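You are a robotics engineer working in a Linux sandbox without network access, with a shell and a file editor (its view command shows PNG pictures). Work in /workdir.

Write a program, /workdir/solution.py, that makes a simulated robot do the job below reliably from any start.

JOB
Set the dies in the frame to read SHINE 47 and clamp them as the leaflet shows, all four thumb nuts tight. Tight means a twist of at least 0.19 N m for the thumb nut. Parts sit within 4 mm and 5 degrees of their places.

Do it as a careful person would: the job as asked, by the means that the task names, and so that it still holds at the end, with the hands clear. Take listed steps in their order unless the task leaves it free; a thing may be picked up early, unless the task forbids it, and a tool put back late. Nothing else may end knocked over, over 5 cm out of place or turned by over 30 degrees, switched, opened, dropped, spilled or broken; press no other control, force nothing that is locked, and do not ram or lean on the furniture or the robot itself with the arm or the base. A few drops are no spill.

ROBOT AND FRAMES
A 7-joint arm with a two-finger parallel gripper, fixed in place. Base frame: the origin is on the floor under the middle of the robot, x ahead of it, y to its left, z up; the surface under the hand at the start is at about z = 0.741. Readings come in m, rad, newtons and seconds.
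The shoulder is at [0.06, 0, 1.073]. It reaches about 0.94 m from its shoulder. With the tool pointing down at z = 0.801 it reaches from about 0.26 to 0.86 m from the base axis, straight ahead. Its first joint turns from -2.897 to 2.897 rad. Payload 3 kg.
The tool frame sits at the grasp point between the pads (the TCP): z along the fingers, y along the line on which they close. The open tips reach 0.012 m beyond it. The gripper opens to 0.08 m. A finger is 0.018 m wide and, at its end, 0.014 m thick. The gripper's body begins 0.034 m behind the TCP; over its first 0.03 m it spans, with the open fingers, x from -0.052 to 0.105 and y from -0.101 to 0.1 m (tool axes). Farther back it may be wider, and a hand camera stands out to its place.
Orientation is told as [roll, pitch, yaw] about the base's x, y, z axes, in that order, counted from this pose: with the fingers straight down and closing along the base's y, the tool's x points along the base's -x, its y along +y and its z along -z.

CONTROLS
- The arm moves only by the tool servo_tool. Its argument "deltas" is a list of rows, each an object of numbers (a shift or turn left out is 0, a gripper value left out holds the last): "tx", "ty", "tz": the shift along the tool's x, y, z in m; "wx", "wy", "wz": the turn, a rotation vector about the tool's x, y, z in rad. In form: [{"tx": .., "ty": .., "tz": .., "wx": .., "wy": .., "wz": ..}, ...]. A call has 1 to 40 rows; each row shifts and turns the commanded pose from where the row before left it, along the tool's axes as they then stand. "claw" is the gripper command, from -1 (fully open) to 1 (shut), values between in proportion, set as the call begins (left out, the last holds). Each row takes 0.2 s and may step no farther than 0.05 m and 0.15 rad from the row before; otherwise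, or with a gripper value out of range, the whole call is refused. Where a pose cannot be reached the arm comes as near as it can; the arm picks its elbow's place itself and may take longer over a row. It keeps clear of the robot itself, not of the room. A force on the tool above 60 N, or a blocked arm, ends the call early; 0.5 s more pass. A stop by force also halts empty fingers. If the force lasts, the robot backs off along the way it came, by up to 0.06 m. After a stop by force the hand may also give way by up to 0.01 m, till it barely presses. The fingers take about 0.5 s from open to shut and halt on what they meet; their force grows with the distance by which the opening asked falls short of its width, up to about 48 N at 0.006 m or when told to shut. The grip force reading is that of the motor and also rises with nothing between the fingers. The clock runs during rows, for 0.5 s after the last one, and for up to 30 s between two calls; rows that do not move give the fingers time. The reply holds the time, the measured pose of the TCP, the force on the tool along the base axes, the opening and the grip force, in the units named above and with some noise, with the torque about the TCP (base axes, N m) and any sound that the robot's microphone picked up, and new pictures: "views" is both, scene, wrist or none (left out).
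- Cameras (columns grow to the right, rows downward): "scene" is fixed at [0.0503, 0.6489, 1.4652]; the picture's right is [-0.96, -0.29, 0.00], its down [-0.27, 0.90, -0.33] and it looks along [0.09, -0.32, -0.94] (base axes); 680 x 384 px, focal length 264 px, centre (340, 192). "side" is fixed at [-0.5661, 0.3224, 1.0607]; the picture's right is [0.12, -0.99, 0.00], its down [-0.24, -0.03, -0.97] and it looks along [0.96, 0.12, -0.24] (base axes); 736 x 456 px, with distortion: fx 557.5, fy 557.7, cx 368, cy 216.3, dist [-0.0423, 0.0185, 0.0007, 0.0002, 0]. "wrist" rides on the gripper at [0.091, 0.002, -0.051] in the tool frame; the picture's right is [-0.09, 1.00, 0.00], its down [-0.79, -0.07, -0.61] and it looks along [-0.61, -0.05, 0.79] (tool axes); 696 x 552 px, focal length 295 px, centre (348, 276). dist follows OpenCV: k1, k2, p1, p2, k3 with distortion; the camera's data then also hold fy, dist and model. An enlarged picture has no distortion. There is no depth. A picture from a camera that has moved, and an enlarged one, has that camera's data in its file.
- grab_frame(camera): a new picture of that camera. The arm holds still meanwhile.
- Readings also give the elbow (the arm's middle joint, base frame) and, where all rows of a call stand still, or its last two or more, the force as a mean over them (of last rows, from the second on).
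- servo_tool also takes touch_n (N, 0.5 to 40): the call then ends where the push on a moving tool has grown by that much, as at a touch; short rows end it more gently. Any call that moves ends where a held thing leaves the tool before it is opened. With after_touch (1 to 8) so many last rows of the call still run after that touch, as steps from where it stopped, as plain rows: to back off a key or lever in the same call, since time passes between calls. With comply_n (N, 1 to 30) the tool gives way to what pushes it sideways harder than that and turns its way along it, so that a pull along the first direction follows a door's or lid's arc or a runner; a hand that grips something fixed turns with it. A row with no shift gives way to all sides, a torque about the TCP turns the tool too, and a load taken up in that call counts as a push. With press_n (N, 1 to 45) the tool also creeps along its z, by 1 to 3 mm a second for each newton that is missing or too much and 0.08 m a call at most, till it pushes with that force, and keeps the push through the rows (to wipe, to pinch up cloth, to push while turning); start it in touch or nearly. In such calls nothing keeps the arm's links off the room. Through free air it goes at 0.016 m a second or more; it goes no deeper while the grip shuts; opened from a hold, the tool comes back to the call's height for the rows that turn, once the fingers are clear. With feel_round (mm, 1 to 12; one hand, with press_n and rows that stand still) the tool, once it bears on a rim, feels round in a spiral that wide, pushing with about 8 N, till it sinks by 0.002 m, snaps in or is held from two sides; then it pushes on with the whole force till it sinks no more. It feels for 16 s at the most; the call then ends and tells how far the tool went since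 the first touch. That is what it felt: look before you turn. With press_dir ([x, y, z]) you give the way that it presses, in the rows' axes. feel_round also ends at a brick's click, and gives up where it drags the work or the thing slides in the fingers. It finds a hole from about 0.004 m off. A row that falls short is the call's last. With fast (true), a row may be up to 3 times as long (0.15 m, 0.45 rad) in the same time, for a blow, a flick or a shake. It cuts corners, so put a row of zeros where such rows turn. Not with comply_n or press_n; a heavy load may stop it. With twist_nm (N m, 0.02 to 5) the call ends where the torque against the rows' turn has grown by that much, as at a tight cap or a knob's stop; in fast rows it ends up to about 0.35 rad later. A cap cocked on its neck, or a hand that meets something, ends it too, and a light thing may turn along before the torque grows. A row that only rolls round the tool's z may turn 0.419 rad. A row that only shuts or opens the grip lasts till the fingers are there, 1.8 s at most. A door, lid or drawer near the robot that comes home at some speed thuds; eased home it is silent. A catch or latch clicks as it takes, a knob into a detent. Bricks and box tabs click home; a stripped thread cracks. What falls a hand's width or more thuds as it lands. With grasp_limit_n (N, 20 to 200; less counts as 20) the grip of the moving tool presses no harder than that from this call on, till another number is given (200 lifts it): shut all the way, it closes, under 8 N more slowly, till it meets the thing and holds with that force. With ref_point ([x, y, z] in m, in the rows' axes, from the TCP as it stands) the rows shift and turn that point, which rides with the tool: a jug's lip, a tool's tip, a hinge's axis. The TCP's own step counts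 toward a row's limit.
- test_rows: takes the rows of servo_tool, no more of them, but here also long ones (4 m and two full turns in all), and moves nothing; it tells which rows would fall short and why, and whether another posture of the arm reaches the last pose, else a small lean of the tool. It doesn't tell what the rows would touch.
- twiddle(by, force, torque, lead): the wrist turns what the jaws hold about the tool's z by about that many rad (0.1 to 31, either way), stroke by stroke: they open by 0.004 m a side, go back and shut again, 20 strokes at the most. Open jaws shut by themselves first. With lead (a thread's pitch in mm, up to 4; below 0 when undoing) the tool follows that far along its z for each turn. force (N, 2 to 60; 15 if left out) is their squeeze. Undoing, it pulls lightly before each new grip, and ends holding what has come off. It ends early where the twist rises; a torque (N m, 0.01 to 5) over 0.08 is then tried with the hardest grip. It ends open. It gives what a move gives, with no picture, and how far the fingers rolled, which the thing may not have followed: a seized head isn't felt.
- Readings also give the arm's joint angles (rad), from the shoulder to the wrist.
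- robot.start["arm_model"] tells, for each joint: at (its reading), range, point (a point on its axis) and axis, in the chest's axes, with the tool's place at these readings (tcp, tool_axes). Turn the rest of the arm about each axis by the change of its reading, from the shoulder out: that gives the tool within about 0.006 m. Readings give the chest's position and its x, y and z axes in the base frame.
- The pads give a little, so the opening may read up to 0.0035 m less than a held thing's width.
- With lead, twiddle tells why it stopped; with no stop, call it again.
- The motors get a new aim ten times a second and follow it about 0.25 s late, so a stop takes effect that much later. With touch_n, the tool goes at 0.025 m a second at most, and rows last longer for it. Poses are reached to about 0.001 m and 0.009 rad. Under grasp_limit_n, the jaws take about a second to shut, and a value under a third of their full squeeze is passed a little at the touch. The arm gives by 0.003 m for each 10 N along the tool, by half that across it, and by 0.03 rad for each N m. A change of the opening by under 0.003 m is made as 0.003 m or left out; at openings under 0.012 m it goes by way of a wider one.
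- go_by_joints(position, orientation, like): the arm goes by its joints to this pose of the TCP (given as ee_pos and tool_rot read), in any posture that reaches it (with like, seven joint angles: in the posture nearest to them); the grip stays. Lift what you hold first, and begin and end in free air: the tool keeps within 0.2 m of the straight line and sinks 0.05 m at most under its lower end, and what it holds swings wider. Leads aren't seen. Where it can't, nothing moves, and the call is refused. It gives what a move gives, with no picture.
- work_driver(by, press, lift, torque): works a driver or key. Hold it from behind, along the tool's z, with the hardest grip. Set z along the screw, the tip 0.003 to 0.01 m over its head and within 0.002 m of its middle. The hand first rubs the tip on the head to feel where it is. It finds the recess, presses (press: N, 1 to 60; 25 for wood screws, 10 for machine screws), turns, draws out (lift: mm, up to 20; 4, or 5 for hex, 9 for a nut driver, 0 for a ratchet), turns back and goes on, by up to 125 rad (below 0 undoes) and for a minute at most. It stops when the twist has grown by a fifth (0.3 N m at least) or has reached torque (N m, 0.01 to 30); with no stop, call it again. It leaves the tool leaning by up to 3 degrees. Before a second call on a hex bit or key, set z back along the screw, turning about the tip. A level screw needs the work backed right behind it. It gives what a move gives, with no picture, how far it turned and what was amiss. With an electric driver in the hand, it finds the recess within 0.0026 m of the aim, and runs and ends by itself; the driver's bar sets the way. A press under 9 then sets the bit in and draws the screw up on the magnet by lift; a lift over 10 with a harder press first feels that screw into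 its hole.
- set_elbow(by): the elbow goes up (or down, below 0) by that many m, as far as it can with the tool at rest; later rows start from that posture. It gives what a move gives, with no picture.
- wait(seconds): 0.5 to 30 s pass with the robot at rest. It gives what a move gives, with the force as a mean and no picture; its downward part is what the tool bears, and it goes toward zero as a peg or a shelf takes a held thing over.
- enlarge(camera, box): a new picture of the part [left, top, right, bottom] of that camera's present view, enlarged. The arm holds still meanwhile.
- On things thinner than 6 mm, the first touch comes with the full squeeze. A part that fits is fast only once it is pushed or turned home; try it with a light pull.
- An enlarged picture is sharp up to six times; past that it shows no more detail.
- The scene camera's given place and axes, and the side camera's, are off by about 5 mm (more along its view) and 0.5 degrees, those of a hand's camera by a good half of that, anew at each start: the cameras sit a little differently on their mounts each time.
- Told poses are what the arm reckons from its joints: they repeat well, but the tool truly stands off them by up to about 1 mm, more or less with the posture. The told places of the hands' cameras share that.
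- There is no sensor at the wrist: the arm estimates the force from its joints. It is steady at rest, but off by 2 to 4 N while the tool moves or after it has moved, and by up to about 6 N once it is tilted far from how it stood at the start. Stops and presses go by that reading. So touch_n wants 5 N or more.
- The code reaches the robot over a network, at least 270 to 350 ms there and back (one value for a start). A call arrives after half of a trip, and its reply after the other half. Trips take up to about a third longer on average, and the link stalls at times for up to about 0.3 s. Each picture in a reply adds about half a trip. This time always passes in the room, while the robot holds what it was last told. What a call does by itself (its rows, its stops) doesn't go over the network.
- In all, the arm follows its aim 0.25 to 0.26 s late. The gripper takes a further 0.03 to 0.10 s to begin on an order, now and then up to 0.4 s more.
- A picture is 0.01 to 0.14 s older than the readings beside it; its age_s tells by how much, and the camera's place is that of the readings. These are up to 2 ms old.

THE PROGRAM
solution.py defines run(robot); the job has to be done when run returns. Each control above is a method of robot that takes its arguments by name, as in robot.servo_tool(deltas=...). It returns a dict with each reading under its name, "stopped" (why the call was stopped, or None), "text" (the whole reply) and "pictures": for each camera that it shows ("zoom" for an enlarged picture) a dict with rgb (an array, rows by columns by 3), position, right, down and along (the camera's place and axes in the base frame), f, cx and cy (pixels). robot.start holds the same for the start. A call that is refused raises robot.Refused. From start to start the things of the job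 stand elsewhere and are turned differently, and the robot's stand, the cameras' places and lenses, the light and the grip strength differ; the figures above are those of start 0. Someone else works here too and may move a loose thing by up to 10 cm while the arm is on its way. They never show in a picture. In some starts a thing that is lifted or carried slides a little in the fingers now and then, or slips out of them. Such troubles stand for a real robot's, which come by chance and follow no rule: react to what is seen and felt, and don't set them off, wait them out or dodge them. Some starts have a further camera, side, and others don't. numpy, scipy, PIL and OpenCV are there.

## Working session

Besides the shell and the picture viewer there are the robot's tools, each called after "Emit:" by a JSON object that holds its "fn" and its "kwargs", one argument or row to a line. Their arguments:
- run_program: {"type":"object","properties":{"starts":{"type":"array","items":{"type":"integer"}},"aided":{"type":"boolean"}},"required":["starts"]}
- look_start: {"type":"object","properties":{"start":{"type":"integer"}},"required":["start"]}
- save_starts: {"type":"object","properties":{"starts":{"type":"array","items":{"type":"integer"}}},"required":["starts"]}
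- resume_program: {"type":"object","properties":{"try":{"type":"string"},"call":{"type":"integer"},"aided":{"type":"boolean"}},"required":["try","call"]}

Start 0 reads:
clock: 0.0
ee_pos: [0.1702, 0.4297, 1.0808]
tool_rot: [0.002, 0.0, 0.0]
wrist_force: [0.0, 0.0, 0.0]
torque: [0.0, 0.0, 0.0]
width: 0.0799
finger_force: 0.1
joint angles: [1.3, -0.321, 0.019, 2.389, 0.007, 1.072, 1.314]
elbow: [0.053, -0.02, 1.3991]
chest position: [-0.0, 0.0002, 1.073]
chest axes: [[1.0, -0.0001, 0.0], [0.0001, 1.0, 0.0], [0.0, 0.0, 1.0]]
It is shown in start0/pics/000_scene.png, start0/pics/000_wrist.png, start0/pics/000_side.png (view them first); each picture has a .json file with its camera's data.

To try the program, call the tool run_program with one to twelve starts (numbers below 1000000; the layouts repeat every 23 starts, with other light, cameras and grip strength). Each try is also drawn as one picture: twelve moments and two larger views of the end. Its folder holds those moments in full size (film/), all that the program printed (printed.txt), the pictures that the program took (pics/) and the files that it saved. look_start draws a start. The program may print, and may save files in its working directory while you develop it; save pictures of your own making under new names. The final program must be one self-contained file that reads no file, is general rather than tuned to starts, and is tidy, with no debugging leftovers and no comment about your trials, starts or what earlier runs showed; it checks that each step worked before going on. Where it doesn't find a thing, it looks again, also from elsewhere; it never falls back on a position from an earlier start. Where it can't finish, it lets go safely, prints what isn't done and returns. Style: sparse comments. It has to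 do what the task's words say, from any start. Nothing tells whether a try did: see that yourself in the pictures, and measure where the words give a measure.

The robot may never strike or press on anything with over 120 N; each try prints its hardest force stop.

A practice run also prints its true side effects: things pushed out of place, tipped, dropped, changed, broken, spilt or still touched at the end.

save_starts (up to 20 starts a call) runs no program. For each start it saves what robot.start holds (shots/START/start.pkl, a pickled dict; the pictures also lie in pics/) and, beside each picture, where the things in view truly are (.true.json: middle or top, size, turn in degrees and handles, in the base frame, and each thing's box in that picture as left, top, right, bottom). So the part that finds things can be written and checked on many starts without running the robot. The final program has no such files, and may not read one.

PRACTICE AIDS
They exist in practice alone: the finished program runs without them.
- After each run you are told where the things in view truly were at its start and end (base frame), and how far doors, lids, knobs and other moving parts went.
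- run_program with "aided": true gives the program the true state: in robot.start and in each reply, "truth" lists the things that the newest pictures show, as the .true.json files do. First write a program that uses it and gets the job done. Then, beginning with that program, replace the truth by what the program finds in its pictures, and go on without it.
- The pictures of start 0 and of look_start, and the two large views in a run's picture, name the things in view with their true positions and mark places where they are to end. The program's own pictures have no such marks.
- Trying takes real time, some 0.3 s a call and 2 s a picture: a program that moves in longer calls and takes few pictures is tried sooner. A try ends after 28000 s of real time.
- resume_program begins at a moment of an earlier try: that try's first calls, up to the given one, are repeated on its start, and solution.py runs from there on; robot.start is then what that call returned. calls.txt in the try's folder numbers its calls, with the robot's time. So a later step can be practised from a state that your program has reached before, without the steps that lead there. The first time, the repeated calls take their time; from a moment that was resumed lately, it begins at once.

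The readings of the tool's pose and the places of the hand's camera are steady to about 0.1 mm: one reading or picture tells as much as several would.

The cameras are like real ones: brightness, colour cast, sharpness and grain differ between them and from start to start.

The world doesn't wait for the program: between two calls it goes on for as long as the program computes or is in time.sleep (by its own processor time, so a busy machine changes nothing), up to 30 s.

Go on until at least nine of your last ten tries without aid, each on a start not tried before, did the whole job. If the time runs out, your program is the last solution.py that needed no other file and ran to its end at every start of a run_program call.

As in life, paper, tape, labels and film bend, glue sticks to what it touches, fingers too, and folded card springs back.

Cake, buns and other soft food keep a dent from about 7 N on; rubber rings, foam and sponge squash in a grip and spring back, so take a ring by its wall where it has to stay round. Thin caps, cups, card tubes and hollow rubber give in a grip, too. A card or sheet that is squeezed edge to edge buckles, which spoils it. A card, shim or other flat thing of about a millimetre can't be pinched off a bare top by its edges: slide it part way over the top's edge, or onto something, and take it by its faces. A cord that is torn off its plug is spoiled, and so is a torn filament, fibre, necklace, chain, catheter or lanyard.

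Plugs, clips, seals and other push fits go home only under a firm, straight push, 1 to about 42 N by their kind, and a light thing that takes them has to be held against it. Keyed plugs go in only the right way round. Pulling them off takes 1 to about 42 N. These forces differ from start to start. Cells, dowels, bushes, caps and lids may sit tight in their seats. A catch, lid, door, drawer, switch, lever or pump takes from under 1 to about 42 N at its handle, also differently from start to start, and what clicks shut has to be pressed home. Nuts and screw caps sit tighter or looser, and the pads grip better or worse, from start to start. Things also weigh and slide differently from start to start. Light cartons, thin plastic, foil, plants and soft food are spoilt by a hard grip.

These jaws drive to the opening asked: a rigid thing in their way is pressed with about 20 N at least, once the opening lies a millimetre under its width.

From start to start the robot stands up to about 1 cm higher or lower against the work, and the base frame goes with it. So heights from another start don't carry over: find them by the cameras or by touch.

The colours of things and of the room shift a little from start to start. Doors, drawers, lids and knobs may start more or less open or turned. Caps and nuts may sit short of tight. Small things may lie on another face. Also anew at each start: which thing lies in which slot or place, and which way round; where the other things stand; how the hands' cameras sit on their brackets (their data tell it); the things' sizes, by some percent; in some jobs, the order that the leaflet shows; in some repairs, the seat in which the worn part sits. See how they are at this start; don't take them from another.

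```bash
cd /workdir; ls -laR . | head -50; cat start0/pics/*.json; nproc; free -g; python3 -V
```

```text
.:
total 16
drwxr-xr-x  4 agent agent 4096 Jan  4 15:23 .
drwxr-xr-x 22 root  root  4096 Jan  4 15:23 ..
drwxr-xr-x  2 agent agent 4096 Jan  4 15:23 pics
drwxr-xr-x  3 agent agent 4096 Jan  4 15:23 start0

./pics:
total 8
drwxr-xr-x 2 agent agent 4096 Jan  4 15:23 .
drwxr-xr-x 4 agent agent 4096 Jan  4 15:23 ..

./start0:
total 12
drwxr-xr-x 3 agent agent 4096 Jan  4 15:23 .
drwxr-xr-x 4 agent agent 4096 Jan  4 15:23 ..
drwxr-xr-x 2 agent agent 4096 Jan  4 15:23 pics

./start0/pics:
total 1552
drwxr-xr-x 2 agent agent   4096 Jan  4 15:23 .
drwxr-xr-x 3 agent agent   4096 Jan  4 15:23 ..
-rw-r--r-- 1 agent agent    198 Jan  1  1970 000_scene.json
-rw-r--r-- 1 agent agent 475639 Jan  1  1970 000_scene.png
-rw-r--r-- 1 agent agent    276 Jan  1  1970 000_side.json
-rw-r--r-- 1 agent agent 522507 Jan  1  1970 000_side.png
-rw-r--r-- 1 agent agent    198 Jan  1  1970 000_wrist.json
-rw-r--r-- 1 agent agent 562337 Jan  1  1970 000_wrist.png
{"position": [0.0503, 0.6489, 1.4652], "right": [-0.9579, -0.2871, 0.0], "down": [-0.2709, 0.904, -0.3306], "along": [0.0949, -0.3167, -0.9438], "f": 264.4, "cx": 340.0, "cy": 192.0, "age_s": 0.117}{"position": [-0.5661, 0.3224, 1.0607], "right": [0.1203, -0.9927, 0.0], "down": [-0.2394, -0.029, -0.9705], "along": [0.9634, 0.1167, -0.2411], "f": 557.5, "cx": 368.0, "cy": 216.3, "fy": 557.7, "dist": [-0.0423, 0.0185, 0.0007, 0.0002, 0], "model": "radial", "age_s": 0.082}{"position": [0.0791, 0.4332, 1.1317], "right": [0.0858, 0.9963, 0.0011], "down": [0.7913, -0.0689, 0.6075], "along": [0.6053, -0.0512, -0.7943], "f": 294.7, "cx": 348.0, "cy": 276.0, "age_s": 0.04}2
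               total        used        free      shared  buff/cache   available
Mem:               3           0           3           0           0           3
Swap:              0           0           0
Python 3.13.15
```

View /workdir/start0/pics/000_scene.png

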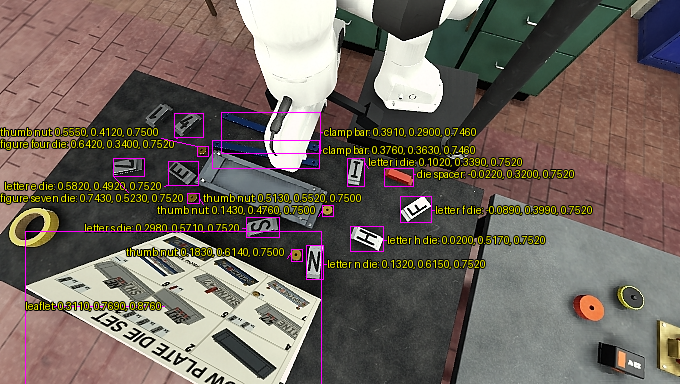

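View /workdir/start0/pics/000_wrist.png

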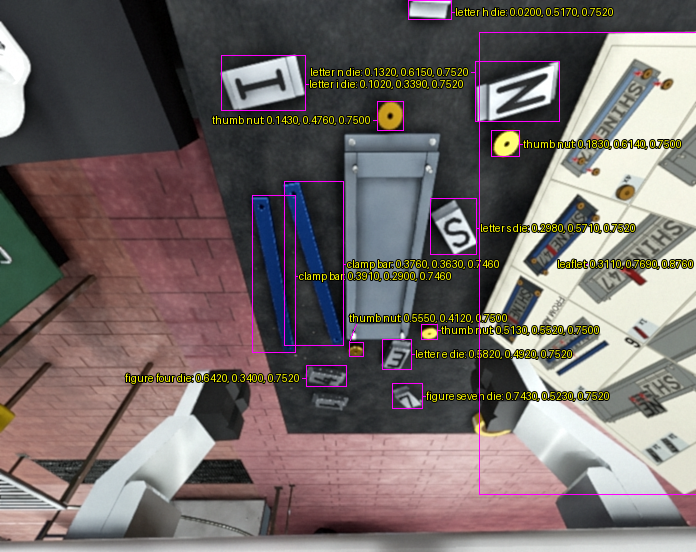

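View /workdir/start0/pics/000_side.png

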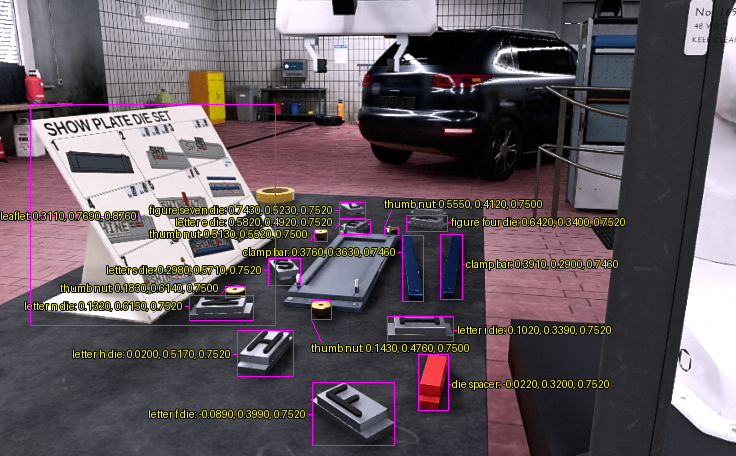

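Emit:
{"fn": "save_starts", "kwargs": {
  "starts": [0,1,2,3,4,5,6,7,8,9,10,11]
}}

```text
shots/0: start.pkl, pics/000_scene.true.json, pics/000_wrist.true.json, pics/000_side.true.json
shots/1: start.pkl, pics/000_scene.true.json, pics/000_wrist.true.json, pics/000_side.true.json
shots/2: start.pkl, pics/000_scene.true.json, pics/000_wrist.true.json, pics/000_side.true.json
shots/3: start.pkl, pics/000_scene.true.json, pics/000_wrist.true.json, pics/000_side.true.json
shots/4: start.pkl, pics/000_scene.true.json, pics/000_wrist.true.json, pics/000_side.true.json
shots/5: start.pkl, pics/000_scene.true.json, pics/000_wrist.true.json, pics/000_side.true.json
shots/6: start.pkl, pics/000_scene.true.json, pics/000_wrist.true.json, pics/000_side.true.json
shots/7: start.pkl, pics/000_scene.true.json, pics/000_wrist.true.json, pics/000_side.true.json
shots/8: start.pkl, pics/000_scene.true.json, pics/000_wrist.true.json, pics/000_side.true.json
shots/9: start.pkl, pics/000_scene.true.json, pics/000_wrist.true.json, pics/000_side.true.json
shots/10: start.pkl, pics/000_scene.true.json, pics/000_wrist.true.json, pics/000_side.true.json
shots/11: start.pkl, pics/000_scene.true.json, pics/000_wrist.true.json, pics/000_side.true.json
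```

```bash
cd /workdir; ls shots/0 shots/0/pics; cat shots/0/pics/000_scene.true.json; echo; python3 -c "
import pickle
d=pickle.load(open('shots/0/start.pkl','rb'))
for k,v in d.items():
    if k=='pictures':
        for c,p in v.items():
            print(c,{kk:(vv if kk!='rgb' else vv.shape) for kk,vv in p.items()})
    else: print(k,':',v)
"; pip list 2>/dev/null
```

```text
shots/0:
pics
start.pkl

shots/0/pics:
000_scene.json
000_scene.png
000_scene.true.json
000_side.json
000_side.png
000_side.true.json
000_wrist.json
000_wrist.png
000_wrist.true.json
{"time_s": 0.0, "things": [{"name": "letter s die", "centre": [0.298, 0.571, 0.752], "size": [0.035, 0.082, 0.022], "yaw": 121.0, "tilt": 0, "foot_top_z": [0.741, 0.763], "box": [246, 217, 279, 237]}, {"name": "letter h die", "centre": [0.02, 0.517, 0.752], "size": [0.035, 0.082, 0.022], "yaw": -97.0, "tilt": 0, "foot_top_z": [0.741, 0.763], "box": [350, 226, 383, 251]}, {"name": "letter i die", "centre": [0.102, 0.339, 0.752], "size": [0.035, 0.082, 0.022], "yaw": 6.0, "tilt": 0, "foot_top_z": [0.741, 0.763], "box": [347, 158, 364, 186]}, {"name": "letter n die", "centre": [0.132, 0.615, 0.752], "size": [0.035, 0.082, 0.022], "yaw": 11.0, "tilt": 0, "foot_top_z": [0.741, 0.763], "box": [306, 245, 323, 279]}, {"name": "letter e die", "centre": [0.582, 0.492, 0.752], "size": [0.035, 0.082, 0.022], "yaw": -107.0, "tilt": 0, "foot_top_z": [0.741, 0.763], "box": [168, 161, 198, 185]}, {"name": "die spacer", "centre": [-0.022, 0.32, 0.752], "size": [0.021, 0.082, 0.022], "yaw": -97.0, "tilt": 0, "foot_top_z": [0.741, 0.763], "box": [384, 168, 413, 186]}, {"name": "figure four die", "centre": [0.642, 0.34, 0.752], "size": [0.035, 0.082, 0.022], "yaw": 158.0, "tilt": 0, "foot_top_z": [0.741, 0.763], "box": [174, 113, 203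, 137]}, {"name": "figure seven die", "centre": [0.743, 0.523, 0.752], "size": [0.035, 0.082, 0.022], "yaw": 120.0, "tilt": 0, "foot_top_z": [0.741, 0.763], "box": [113, 158, 144, 176]}, {"name": "clamp bar", "centre": [0.391, 0.29, 0.746], "size": [0.326, 0.021, 0.01], "yaw": -4.0, "tilt": 0, "foot_top_z": [0.741, 0.751], "box": [221, 112, 320, 153]}, {"name": "clamp bar", "centre": [0.376, 0.363, 0.746], "size": [0.326, 0.021, 0.01], "yaw": 5.0, "tilt": 0, "foot_top_z": [0.741, 0.751], "box": [212, 140, 319, 168]}, {"name": "thumb nut", "centre": [0.183, 0.614, 0.75], "size": [0.027, 0.027, 0.018], "yaw": -94.0, "tilt": 0, "foot_top_z": [0.741, 0.758], "box": [291, 249, 302, 261]}, {"name": "thumb nut", "centre": [0.555, 0.412, 0.75], "size": [0.027, 0.027, 0.018], "yaw": -176.0, "tilt": 0, "foot_top_z": [0.741, 0.758], "box": [197, 146, 208, 156]}, {"name": "thumb nut", "centre": [0.143, 0.476, 0.75], "size": [0.027, 0.027, 0.018], "yaw": -132.0, "tilt": 0, "foot_top_z": [0.741, 0.758], "box": [322, 205, 333, 216]}, {"name": "thumb nut", "centre": [0.513, 0.552, 0.75], "size": [0.027, 0.027, 0.018], "yaw": -2.0, "tilt": 0, "foot_top_z": [0.741, 0.758], "box": [187, 193, 199, 203]}, {"name": "letter f die", "centre": [-0.089, 0.399, 0.752], "size": [0.035, 0.082, 0.022], "yaw": -41.0, "tilt": 0, "foot_top_z": [0.741, 0.763], "box": [400, 196, 431, 222]}, {"name": "leaflet", "centre": [0.311, 0.769, 0.876], "size": [0.427, 0.196, 0.269], "yaw": -7.0, "tilt": 0, "foot_top_z": [0.741, 1.01], "box": [25, 231, 321, 384]}]}
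stopped : None
text : clock: 0.0
ee_pos: [0.1702, 0.4297, 1.0808]
tool_rot: [0.002, 0.0, 0.0]
wrist_force: [0.0, 0.0, 0.0]
torque: [0.0, 0.0, 0.0]
width: 0.0799
finger_force: 0.1
joint angles: [1.3, -0.321, 0.019, 2.389, 0.007, 1.072, 1.314]
elbow: [0.053, -0.02, 1.3991]
chest position: [-0.0, 0.0002, 1.073]
chest axes: [[1.0, -0.0001, 0.0], [0.0001, 1.0, 0.0], [0.0, 0.0, 1.0]]
clock : 0.0
ee_pos : [0.1702, 0.4297, 1.0808]
tool_rot : [0.002, 0.0, 0.0]
wrist_force : [0.0, 0.0, 0.0]
torque : [0.0, 0.0, 0.0]
width : 0.0799
finger_force : 0.1
joint angles : [1.3, -0.321, 0.019, 2.389, 0.007, 1.072, 1.314]
elbow : [0.053, -0.02, 1.3991]
chest position : [-0.0, 0.0002, 1.073]
chest axes : [[1.0, -0.0001, 0.0], [0.0001, 1.0, 0.0], [0.0, 0.0, 1.0]]
scene {'position': array([0.0503, 0.6489, 1.4652]), 'right': array([-0.9579, -0.2871,  0.    ]), 'down': array([-0.2709,  0.904 , -0.3306]), 'along': array([ 0.0949, -0.3167, -0.9438]), 'f': 264.4, 'cx': 340.0, 'cy': 192.0, 'age_s': 0.117, 'rgb': (384, 680, 3)}
wrist {'position': array([0.0791, 0.4332, 1.1317]), 'right': array([0.0858, 0.9963, 0.0011]), 'down': array([ 0.7913, -0.0689,  0.6075]), 'along': array([ 0.6053, -0.0512, -0.7943]), 'f': 294.7, 'cx': 348.0, 'cy': 276.0, 'age_s': 0.04, 'rgb': (552, 696, 3)}
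side {'position': array([-0.5661,  0.3224,  1.0607]), 'right': array([ 0.1203, -0.9927,  0.    ]), 'down': array([-0.2394, -0.029 , -0.9705]), 'along': array([ 0.9634,  0.1167, -0.2411]), 'f': 557.5, 'cx': 368.0, 'cy': 216.3, 'fy': 557.7, 'dist': array([-0.0423,  0.0185,  0.0007,  0.0002,  0.    ]), 'model': 'radial', 'age_s': 0.082, 'rgb': (456, 736, 3)}
arm_model : {'at': [1.29975, -0.32079, 0.01885, 2.39005, 0.00698, 1.07111, 1.31458], 'range': [[-2.86234, 2.86234], [-1.72788, 1.72788], [-2.86234, 2.86234], [0.10472, 3.03687], [-2.86234, 2.86234], [-0.57596, 3.12414], [-3.64774, 2.07694]], 'point': [[0.06, 0.0, 0.0], [0.06, 0.0, 0.0], [0.0333, -0.096, 0.2999], [0.0528, -0.0201, 0.3259], [0.1478, 0.3444, 0.2147], [0.1478, 0.3444, 0.2147], [0.1701, 0.4296, 0.1078]], 'axis': [[0.0, 0.0, 1.0], [-0.9635, 0.2678, 0.0], [-0.0844, -0.3037, 0.949], [-0.9681, 0.2505, -0.0059], [0.2228, 0.8495, -0.4782], [-0.9673, 0.2538, 0.0002], [0.0, 0.001, -1.0]], 'slides': [False, False, False, False, False, False, False], 'tcp': [0.1701, 0.4297, 0.0078], 'tool_axes': [[-1.0, 0.0004, 0.0], [0.0004, 1.0, 0.001], [0.0, 0.001, -1.0]]}
```

```bash
cd /workdir; python3 -c "
import json,pickle,glob
for s in range(12):
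    d=pickle.load(open(f'shots/{s}/start.pkl','rb'))
    print('==',s,d['ee_pos'],d['tool_rot'],d['joint angles'],[ (c,p['position'].round(3).tolist(),p['f'],p['rgb'].shape) for c,p in d['pictures'].items()])
    seen={}
    for f in glob.glob(f'shots/{s}/pics/*.true.json'):
        for t in json.load(open(f))['things']:
            seen[(t['name'],tuple(t['centre']))]=t
    for k,t in sorted(seen.items()):
        print('  ',t['name'],t['centre'],t['size'],t['yaw'],t['tilt'],t['foot_top_z'], {k:v for k,v in t.items() if k not in ('name','centre','size','yaw','tilt','foot_top_z','box')} or '')
" | head -120; python3 -c "
import cv2,scipy,numpy,PIL; print(cv2.__version__,scipy.__version__,numpy.__version__,PIL.__version__)"; python3 -c "import torch" ; python3 -c "import matplotlib"; python3 -c "import sklearn"; which gcc g++
```

```text
== 0 [0.1702, 0.4297, 1.0808] [0.002, 0.0, 0.0] [1.3, -0.321, 0.019, 2.389, 0.007, 1.072, 1.314] [('scene', [0.05, 0.649, 1.465], 264.4, (384, 680, 3)), ('wrist', [0.079, 0.433, 1.132], 294.7, (552, 696, 3)), ('side', [-0.566, 0.322, 1.061], 557.5, (456, 736, 3))]
   clamp bar [0.376, 0.363, 0.746] [0.326, 0.021, 0.01] 5.0 0 [0.741, 0.751] 
   clamp bar [0.391, 0.29, 0.746] [0.326, 0.021, 0.01] -4.0 0 [0.741, 0.751] 
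   die spacer [-0.022, 0.32, 0.752] [0.021, 0.082, 0.022] -97.0 0 [0.741, 0.763] 
   figure four die [0.642, 0.34, 0.752] [0.035, 0.082, 0.022] 158.0 0 [0.741, 0.763] 
   figure seven die [0.743, 0.523, 0.752] [0.035, 0.082, 0.022] 120.0 0 [0.741, 0.763] 
   leaflet [0.311, 0.769, 0.876] [0.427, 0.196, 0.269] -7.0 0 [0.741, 1.01] 
   letter e die [0.582, 0.492, 0.752] [0.035, 0.082, 0.022] -107.0 0 [0.741, 0.763] 
   letter f die [-0.089, 0.399, 0.752] [0.035, 0.082, 0.022] -41.0 0 [0.741, 0.763] 
   letter h die [0.02, 0.517, 0.752] [0.035, 0.082, 0.022] -97.0 0 [0.741, 0.763] 
   letter i die [0.102, 0.339, 0.752] [0.035, 0.082, 0.022] 6.0 0 [0.741, 0.763] 
   letter n die [0.132, 0.615, 0.752] [0.035, 0.082, 0.022] 11.0 0 [0.741, 0.763] 
   letter s die [0.298, 0.571, 0.752] [0.035, 0.082, 0.022] 121.0 0 [0.741, 0.763] 
   thumb nut [0.143, 0.476, 0.75] [0.027, 0.027, 0.018] -132.0 0 [0.741, 0.758] 
   thumb nut [0.183, 0.614, 0.75] [0.027, 0.027, 0.018] -94.0 0 [0.741, 0.758] 
   thumb nut [0.513, 0.552, 0.75] [0.027, 0.027, 0.018] -2.0 0 [0.741, 0.758] 
   thumb nut [0.555, 0.412, 0.75] [0.027, 0.027, 0.018] -176.0 0 [0.741, 0.758] 
== 1 [0.1948, 0.3562, 1.0848] [0.0, 0.0, 0.0] [1.19, -0.529, 0.017, 2.557, 0.01, 1.112, 1.201] [('scene', [0.398, -0.648, 1.467], 285.9, (384, 680, 3)), ('wrist', [0.113, 0.357, 1.133], 273.7, (552, 696, 3)), ('side', [1.119, -0.109, 1.259], 577.9, (456, 736, 3))]
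   clamp bar [0.225, 0.338, 0.748] [0.295, 0.019, 0.009] -170.0 0 [0.744, 0.753] 
   clamp bar [0.454, 0.438, 0.748] [0.295, 0.019, 0.009] -1.0 0 [0.744, 0.753] 
   die spacer [0.13, 0.451, 0.754] [0.019, 0.075, 0.02] 36.0 0 [0.744, 0.763] 
   figure four die [0.508, 0.347, 0.754] [0.032, 0.075, 0.02] 98.0 0 [0.744, 0.763] 
   figure seven die [0.107, 0.626, 0.754] [0.032, 0.075, 0.02] -62.0 0 [0.744, 0.763] 
   letter e die [0.764, 0.53, 0.754] [0.032, 0.075, 0.02] 98.0 0 [0.744, 0.763] 
   letter f die [0.005, 0.471, 0.754] [0.032, 0.075, 0.02] 57.0 0 [0.744, 0.763] 
   letter h die [0.223, 0.516, 0.754] [0.032, 0.075, 0.02] 162.0 0 [0.744, 0.763] 
   letter i die [0.09, 0.706, 0.754] [0.032, 0.075, 0.02] -79.0 0 [0.744, 0.763] 
   letter n die [0.681, 0.488, 0.754] [0.032, 0.075, 0.02] -8.0 0 [0.744, 0.763] 
   letter s die [0.659, 0.596, 0.754] [0.032, 0.075, 0.02] 62.0 0 [0.744, 0.763] 
   thumb nut [0.183, 0.44, 0.752] [0.024, 0.024, 0.016] 72.0 0 [0.744, 0.76] 
   thumb nut [0.321, 0.613, 0.752] [0.024, 0.024, 0.016] -67.0 0 [0.744, 0.76] 
   thumb nut [0.367, 0.589, 0.752] [0.024, 0.024, 0.016] 164.0 0 [0.744, 0.76] 
   thumb nut [0.515, 0.65, 0.752] [0.024, 0.024, 0.016] -154.0 0 [0.744, 0.76] 
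== 2 [0.4933, -0.0665, 1.0489] [0.002, 0.0, 0.0] [-0.126, -0.302, -0.024, 2.457, -0.007, 0.986, -0.147] [('scene', [0.052, 0.649, 1.3], 248.0, (384, 680, 3)), ('wrist', [0.406, -0.062, 1.097], 277.4, (552, 696, 3)), ('side', [0.656, -0.863, 1.181], 572.1, (456, 736, 3))]
   clamp bar [0.455, 0.083, 0.742] [0.3, 0.019, 0.009] -49.0 0 [0.737, 0.747] 
   clamp bar [0.489, 0.133, 0.742] [0.3, 0.019, 0.009] -46.0 0 [0.737, 0.747] 
   die spacer [0.665, 0.246, 0.747] [0.019, 0.076, 0.02] -16.0 0 [0.737, 0.757] 
   figure four die [0.836, -0.008, 0.747] [0.032, 0.076, 0.02] -59.0 0 [0.737, 0.757] 
   figure one die [0.8, -0.161, 0.747] [0.032, 0.076, 0.02] -13.0 0 [0.737, 0.757] 
   figure seven die [0.751, -0.055, 0.747] [0.032, 0.076, 0.02] -53.0 0 [0.737, 0.757] 
   letter e die [0.587, -0.078, 0.747] [0.032, 0.076, 0.02] -51.0 0 [0.737, 0.757] 
   letter h die [0.89, -0.152, 0.747] [0.032, 0.076, 0.02] 161.0 0 [0.737, 0.757] 
   letter i die [0.51, 0.506, 0.747] [0.032, 0.076, 0.02] 73.0 0 [0.737, 0.757] 
   letter n die [0.428, 0.393, 0.747] [0.032, 0.076, 0.02] -104.0 0 [0.737, 0.757] 
   letter s die [0.264, 0.268, 0.747] [0.032, 0.076, 0.02] -40.0 0 [0.737, 0.757] 
   thumb nut [0.52, -0.077, 0.745] [0.025, 0.025, 0.016] -169.0 0 [0.737, 0.753] 
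   thumb nut [0.522, 0.386, 0.745] [0.025, 0.025, 0.016] -48.0 0 [0.737, 0.753] 
   thumb nut [0.74, 0.135, 0.745] [0.025, 0.025, 0.016] -90.0 0 [0.737, 0.753] 
   thumb nut [0.853, 0.086, 0.745] [0.025, 0.025, 0.016] 11.0 0 [0.737, 0.753] 
== 3 [-0.0215, 0.4484, 1.062] [0.002, 0.0, 0.0] [0.775, -0.44, 0.908, 2.372, 0.389, 1.082, 1.443] [('scene', [0.399, 0.649, 1.466], 265.9, (384, 680, 3)), ('wrist', [-0.114, 0.45, 1.111], 298.9, (552, 696, 3)), ('side', [0.588, -0.53, 1.212], 565.2, (456, 736, 3))]
   clamp bar [0.319, 0.398, 0.747] [0.31, 0.02, 0.01] -61.0 0 [0.742, 0.752] 
   clamp bar [0.392, 0.179, 0.747] [0.31, 0.02, 0.01] 117.0 0 [0.742, 0.752] 
   die spacer [0.516, 0.039, 0.753] [0.02, 0.078, 0.021] 122.0 0 [0.742, 0.763] 
   figure four die [0.755, 0.183, 0.753] [0.033, 0.078, 0.021] -73.0 0 [0.742, 0.763] 
   figure seven die [0.642, 0.173, 0.753] [0.033, 0.078, 0.021] -34.0 0 [0.742, 0.763] 
   letter e die [0.537, 0.182, 0.753] [0.033, 0.078, 0.021] 130.0 0 [0.742, 0.763] 
   letter f die [0.124, 0.683, 0.753] [0.033, 0.078, 0.021] -49.0 0 [0.742, 0.763] 
   letter h die [0.402, 0.611, 0.753] [0.033, 0.078, 0.021] -39.0 0 [0.742, 0.763] 
   letter i die [0.236, 0.586, 0.753] [0.033, 0.078, 0.021] 134.0 0 [0.742, 0.763] 
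   letter n die [0.336, 0.749, 0.753] [0.033, 0.078, 0.021] 97.0 0 [0.742, 0.763] 
   letter s die [0.126, 0.528, 0.753] [0.033, 0.078, 0.021] 160.0 0 [0.742, 0.763] 
   thumb nut [0.426, 0.523, 0.751] [0.025, 0.025, 0.017] -34.0 0 [0.742, 0.759] 
   thumb nut [0.469, 0.481, 0.751] [0.025, 0.025, 0.017] -35.0 0 [0.742, 0.759] 
   thumb nut [0.498, 0.519, 0.751] [0.025, 0.025, 0.017] 15.0 0 [0.742, 0.759] 
   thumb nut [0.632, 0.356, 0.751] [0.025, 0.025, 0.017] -77.0 0 [0.742, 0.759] 
== 4 [0.4233, 0.2469, 1.0548] [0.0, 0.0, 0.0] [0.585, -0.307, 0.012, 2.445, 0.003, 1.002, 0.593] [('scene', [0.052, 0.499, 1.307], 263.4, (384, 680, 3)), ('wrist', [0.331, 0.251, 1.106], 267.5, (552, 696, 3)), ('side', [-0.549, 0.513, 1.147], 589.5, (456, 736, 3))]
   clamp bar [0.283, 0.355, 0.747] [0.331, 0.021, 0.01] -43.0 0 [0.741, 0.752] 
   clamp bar [0.29, 0.259, 0.747] [0.331, 0.021, 0.01] -39.0 0 [0.741, 0.752] 
   die spacer [0.274, 0.594, 0.753] [0.021, 0.084, 0.022] -106.0 0 [0.742, 0.764] 
   figure four die [0.775, 0.27, 0.753] [0.036, 0.084, 0.022] 15.0 0 [0.742, 0.764] 
   figure one die [0.662, 0.056, 0.753] [0.036, 0.084, 0.022] -3.0 0 [0.742, 0.764] 
   figure seven die [0.218, 0.525, 0.753] [0.036, 0.084, 0.022] 30.0 0 [0.742, 0.764] 
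   letter e die [0.443, 0.073, 0.753] [0.036, 0.084, 0.022] -3.0 0 [0.742, 0.764] 
   letter h die [0.36, 0.625, 0.753] [0.036, 0.084, 0.022] -112.0 0 [0.742, 0.764] 
   letter i die [0.238, 0.725, 0.753] [0.036, 0.084, 0.022] -92.0 0 [0.742, 0.764] 
   letter n die [0.727, 0.185, 0.753] [0.036, 0.084, 0.022] -146.0 0 [0.742, 0.764] 
   letter s die [0.556, 0.119, 0.753] [0.036, 0.084, 0.022] 117.0 0 [0.742, 0.764] 
   thumb nut [0.183, 0.654, 0.75] [0.027, 0.027, 0.018] 50.0 0 [0.741, 0.759] 
   thumb nut [0.52, 0.162, 0.75] [0.027, 0.027, 0.018] -56.0 0 [0.741, 0.759] 
   thumb nut [0.553, 0.453, 0.75] [0.027, 0.027, 0.018] 44.0 0 [0.741, 0.759] 
   thumb nut [0.569, 0.324, 0.75] [0.027, 0.027, 0.018] -3.0 0 [0.741, 0.759] 
== 5 [0.3315, 0.3541, 1.0775] [0.0, 0.002, 0.0] [0.97, -0.309, -0.052, 2.386, -0.016, 1.065, 0.93] [('scene', [0.4, 0.65, 1.462], 205.9, (384, 680, 3)), ('wrist', [0.239, 0.351, 1.13], 253.1, (552, 696, 3)), ('side', [1.106, 0.294, 1.155], 559.1, (456, 736, 3))]
   clamp bar [0.291, 0.367, 0.743] [0.323, 0.02, 0.01] 7.0 0 [0.738, 0.748] 
   clamp bar [0.295, 0.42, 0.743] [0.323, 0.02, 0.01] 5.0 0 [0.738, 0.748] 
   die spacer [-0.035, 0.389, 0.749] [0.02, 0.082, 0.021] 5.0 0 [0.738, 0.76] 
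   figure four die [0.481, 0.658, 0.749] [0.035, 0.082, 0.021] -141.0 0 [0.738, 0.76] 
   figure seven die [0.546, 0.374, 0.749] [0.035, 0.082, 0.021] 91.0 0 [0.738, 0.76] 
   letter e die [0.048, 0.353, 0.749] [0.035, 0.082, 0.021] 141.0 0 [0.738, 0.76] 
   letter h die [0.524, 0.515, 0.749] [0.035, 0.082, 0.021] -2.0 0 [0.738, 0.76] 
   letter i die [0.601, 0.666, 0.749] [0.035, 0.082, 0.021] -7.0 0 [0.738, 0.76] 
   letter n die [0.015, 0.574, 0.749] [0.035, 0.082, 0.021] 132.0 0 [0.738, 0.76] 
   letter s die [0.031, 0.781, 0.749] [0.035, 0.082, 0.021] -139.0 0 [0.738, 0.76] 
   thumb nut [0.168, 0.632, 0.747] [0.027, 0.027, 0.017] 129.0 0 [0.738, 0.755] 
   thumb nut [0.226, 0.664, 0.747] [0.027, 0.027, 0.017] -77.0 0 [0.738, 0.755] 
   thumb nut [0.227, 0.617, 0.747] [0.027, 0.027, 0.017] 0.0 0 [0.738, 0.755] 
   thumb nut [0.321, 0.623, 0.747] [0.027, 0.027, 0.017] 173.0 0 [0.738, 0.755] 
== 6 [0.1938, 0.3958, 1.0826] [0.0, 0.0, -0.001] [1.225, -0.403, 0.017, 2.461, 0.009, 1.084, 1.239] [('scene', [0.4, 0.65, 1.465], 226.0, (384, 680, 3)), ('wrist', [0.101, 0.395, 1.136], 288.6, (552, 696, 3)), ('side', [1.238, 0.162, 1.153], 551.7, (456, 736, 3))]
   clamp bar [0.298, 0.269, 0.746] [0.332, 0.021, 0.011] -9.0 0 [0.74, 0.751] 
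   clamp bar [0.345, 0.364, 0.746] [0.332, 0.021, 0.011] -9.0 0 [0.74, 0.751] 
   die spacer [0.061, 0.4, 0.751] [0.021, 0.084, 0.022] 11.0 0 [0.74, 0.762] 
   figure four die [-0.008, 0.386, 0.751] [0.036, 0.084, 0.022] -5.0 0 [0.74, 0.762] 
   figure seven die [0.581, 0.59, 0.751] [0.036, 0.084, 0.022] 2.0 0 [0.74, 0.762] 
   letter e die [0.755, 0.492, 0.751] [0.036, 0.084, 0.022] 39.0 0 [0.74, 0.762] 
   letter f die [-0.095, 0.438, 0.751] [0.036, 0.084, 0.022] -4.0 0 [0.74, 0.762] 
   letter h die [0.593, 0.316, 0.751] [0.036, 0.084, 0.022] -145.0 0 [0.74, 0.762] 
   letter i die [0.586, 0.426, 0.751] [0.036, 0.084, 0.022] 89.0 0 [0.74, 0.762] 
   letter n die [0.1, 0.599, 0.751] [0.036, 0.084, 0.022] -74.0 0 [0.74, 0.762] 
   letter s die [0.23, 0.578, 0.751] [0.036, 0.084, 0.022] 37.0 0 [0.74, 0.762] 
   thumb nut [-0.006, 0.5, 0.749] [0.027, 0.027, 0.018] -78.0 0 [0.74, 0.758] 
   thumb nut [0.307, 0.56, 0.749] [0.027, 0.027, 0.018] -33.0 0 [0.74, 0.758] 
   thumb nut [0.422, 0.547, 0.749] [0.027, 0.027, 0.018] -18.0 0 [0.74, 0.758] 
   thumb nut [0.516, 0.511, 0.75] [0.027, 0.027, 0.018] 11.0 4 [0.74, 0.76] 
== 7 [0.1843, 0.3449, 1.076] [0.0, 0.0, 0.0] [1.218, -0.569, 0.007, 2.611, 0.003, 1.101, 1.222] [('scene', [0.221, 0.648, 1.297], 205.9, (384, 680, 3)), ('wrist', [0.096, 0.342, 1.125], 315.1, (552, 696, 3)), ('side', [-0.564, 0.215, 1.262], 577.9, (456, 736, 3))]
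   clamp bar [0.262, 0.254, 0.739] [0.314, 0.02, 0.01] -8.0 0 [0.734, 0.744] 
   clamp bar [0.303, 0.336, 0.739] [0.314, 0.02, 0.01] -11.0 0 [0.734, 0.744] 
   die spacer [0.575, 0.596, 0.744] [0.02, 0.08, 0.021] 159.0 0 [0.734, 0.754] 
   figure four die [0.138, 0.608, 0.744] [0.034, 0.08, 0.021] -158.0 0 [0.734, 0.754] 
   figure seven die [0.251, 0.601, 0.744] [0.034, 0.08, 0.021] 86.0 0 [0.734, 0.754] 
   letter e die [0.541, 0.258, 0.744] [0.034, 0.08, 0.021] 7.0 0 [0.734, 0.754] 
   letter f die [-0.014, 0.4, 0.744] [0.034, 0.08, 0.021] -48.0 0 [0.734, 0.754] 
4.12.0 1.16.1 2.3.5 12.3.0Exception ignored on flushing sys.stdout:
BrokenPipeError: [Errno 32] Broken pipe
Traceback (most recent call last):
  File "<string>", line 1, in <module>
    import torch
ModuleNotFoundError: No module named 'torch'
Traceback (most recent call last):
  File "<string>", line 1, in <module>
    import matplotlib
ModuleNotFoundError: No module named 'matplotlib'
Traceback (most recent call last):
  File "<string>", line 1, in <module>
    import sklearn
ModuleNotFoundError: No module named 'sklearn'
which: no gcc in (/usr/local/sbin:/usr/local/bin:/usr/sbin:/usr/bin:/sbin:/bin)
which: no g++ in (/usr/local/sbin:/usr/local/bin:/usr/sbin:/usr/bin:/sbin:/bin)
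```

```bash
cd /workdir; mkdir -p v; python3 -c "
import cv2,numpy as np
ims=[cv2.resize(cv2.imread(f'shots/{s}/pics/000_scene.png'),(680,384)) for s in range(12)]
cv2.imwrite('v/scenes.png',np.vstack([np.hstack(ims[i:i+3]) for i in range(0,12,3)]))
"
```

```text
(no output)
```

View /workdir/v/scenes.png

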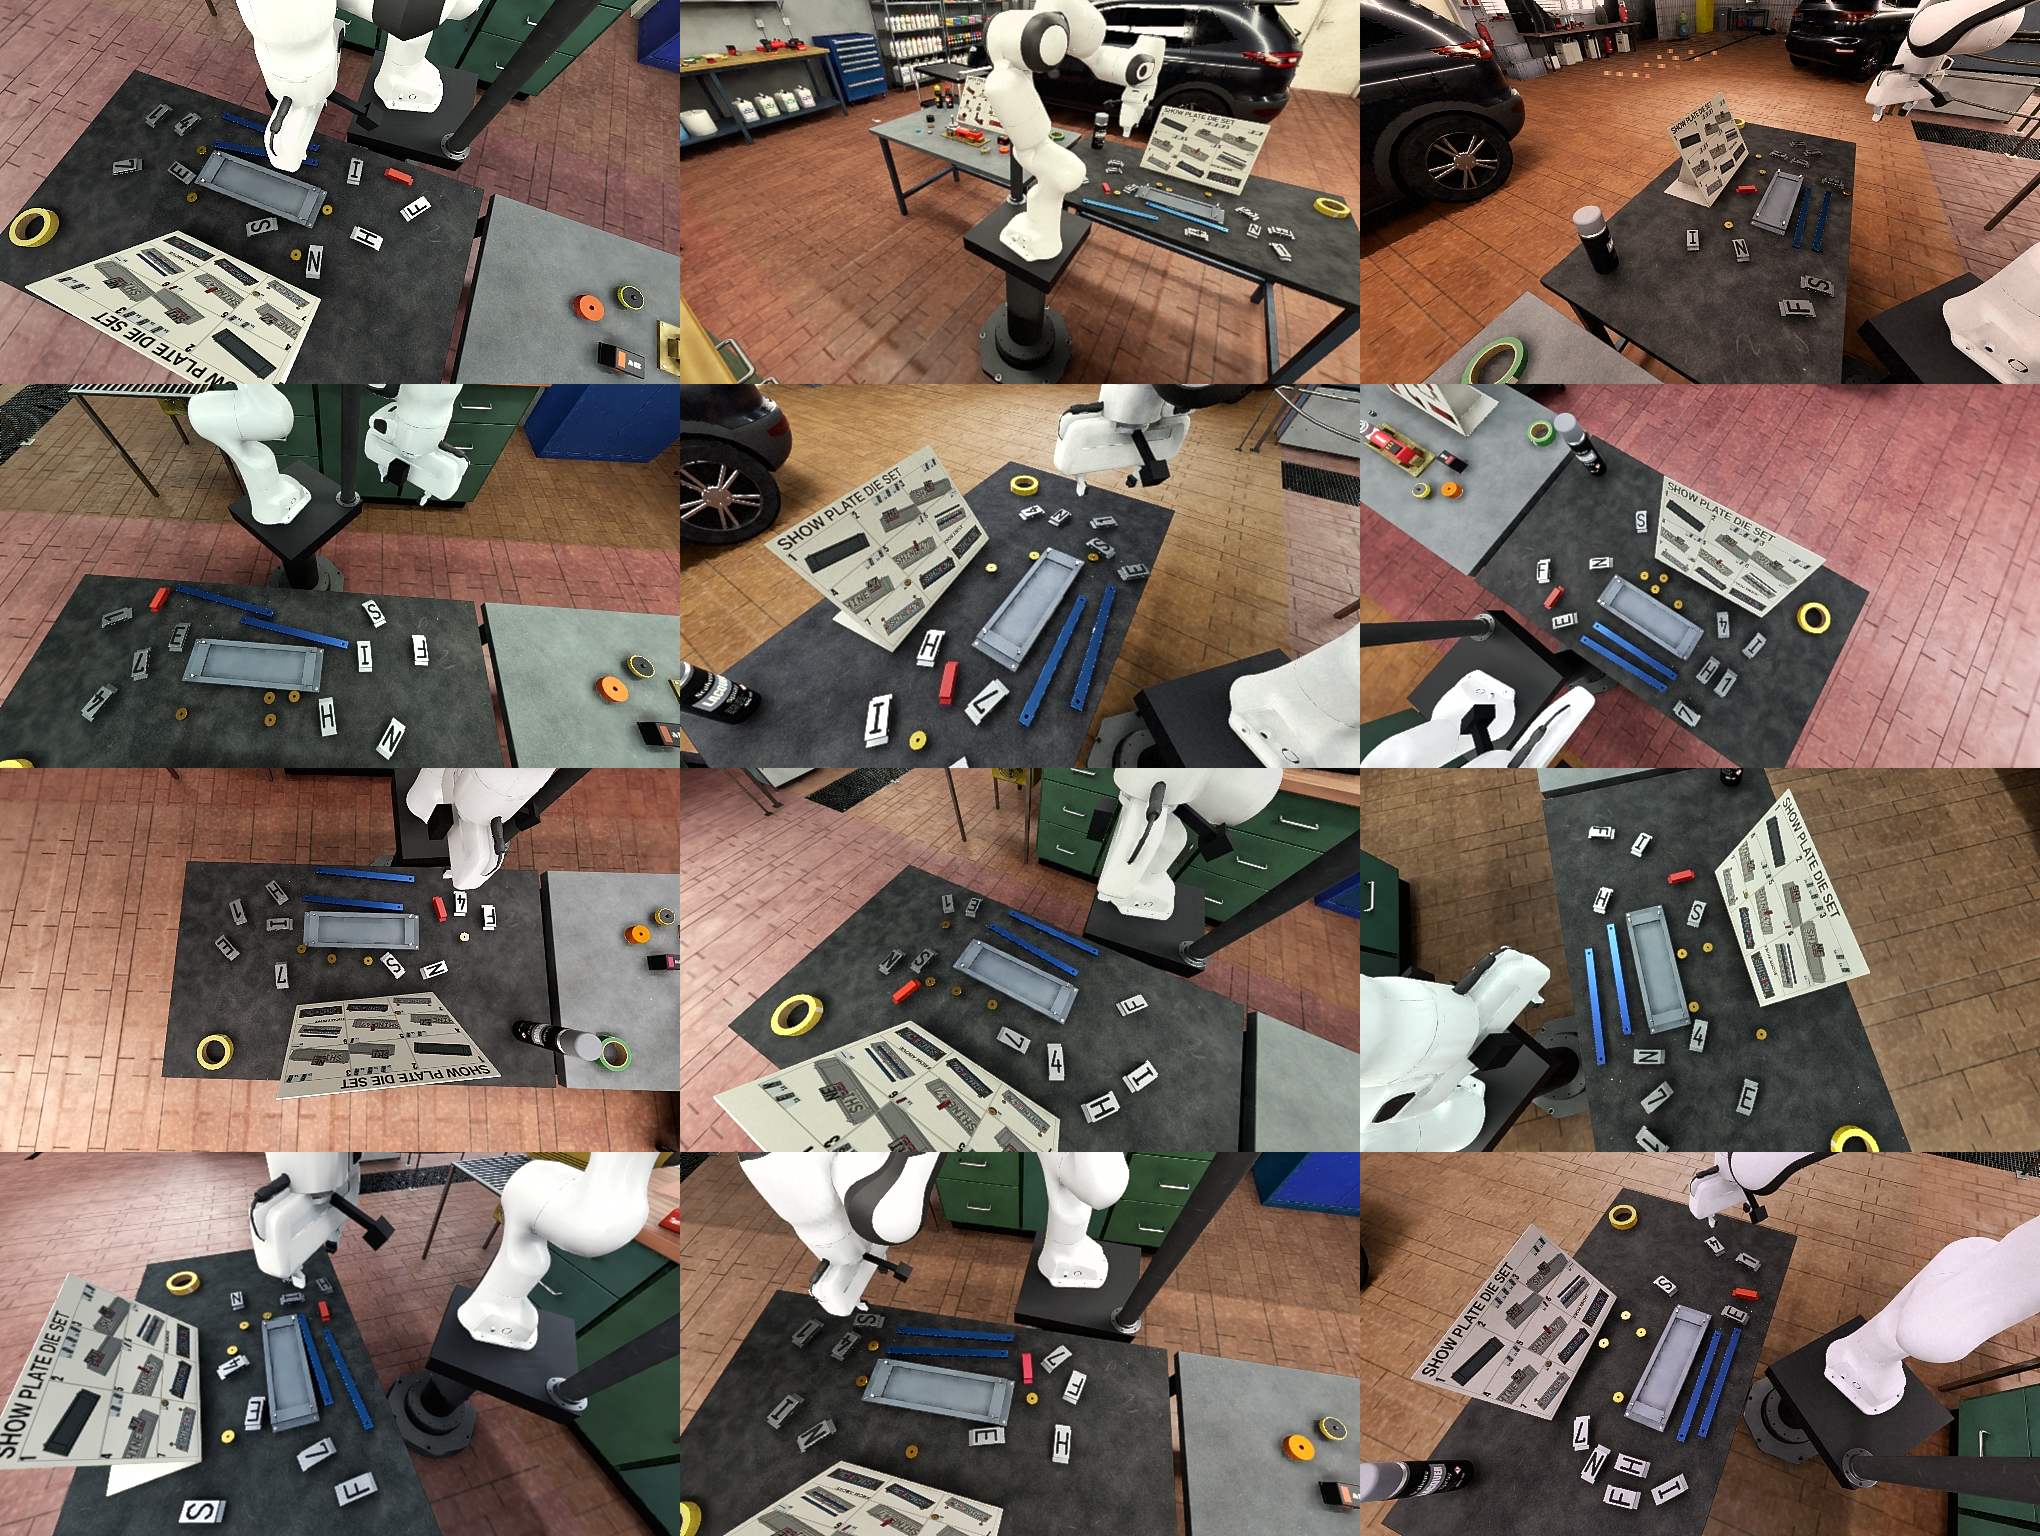

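```bash
cd /workdir; cat > base.py <<'EOF'
import numpy as np, cv2, pickle
from scipy.spatial.transform import Rotation as Rot
R0 = np.diag([-1.0, 1.0, -1.0])
def rot_of(rpy): return Rot.from_euler('xyz', rpy).as_matrix() @ R0
def rpy_of(R): return Rot.from_matrix(R @ R0.T).as_euler('xyz')
class Arm:
    def __init__(s, robot):
        s.r = robot; s.last = robot.start
    @property
    def p(s): return np.array(s.last['ee_pos'])
    @property
    def R(s): return rot_of(s.last['tool_rot'])
    def move(s, p, R=None, step=0.045, **kw):
        R = s.R if R is None else R
        p = np.array(p, float)
        p0, Ra = s.p, s.R
        rv = Rot.from_matrix(Ra.T @ R).as_rotvec()
        n = int(max(1, np.ceil(np.linalg.norm(p - p0) / step), np.ceil(np.linalg.norm(rv) / 0.14)))
        rows = []
        for i in range(n):
            Ri = Ra @ Rot.from_rotvec(rv * i / n).as_matrix()
            t = Ri.T @ (p - p0) / n
            rows.append(dict(zip(('tx','ty','tz','wx','wy','wz'), map(float, [*t, *(rv / n)]))))
        s.last = s.r.servo_tool(deltas=rows, **kw)
        return s.last
EOF
cat base.py > solution.py; cat >> solution.py <<'EOF'
def run(robot):
    a = Arm(robot)
    r = a.move([0.29, 0.50, 1.05], rot_of([0.35,0,0]) if False else Rot.from_euler('z', np.radians(83)).as_matrix() @ rot_of([0,-0.4,0]), views='wrist')
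    print(r['text'])
    for box in ([100,60,600,460],[100,60,350,260],[350,60,600,260],[100,220,350,420],[350,220,600,420]):
        r = robot.enlarge(camera='wrist', box=box); print(r['text']); print({k:(v.shape if k=='rgb' else v) for k,v in r['pictures']['zoom'].items()})
    r = a.move([0.36, 0.52, 0.98], Rot.from_euler('z', np.radians(83)).as_matrix() @ rot_of([0,0.55,0]), views='wrist')
    print(r['text'])
    r = robot.enlarge(camera='wrist', box=[148,116,548,436])
    r = robot.enlarge(camera='side', box=[270,220,420,330])
    r = robot.enlarge(camera='side', box=[300,340,460,450])
    r = robot.enlarge(camera='side', box=[370,220,500,350])
EOF
```

```text
(no output)
```

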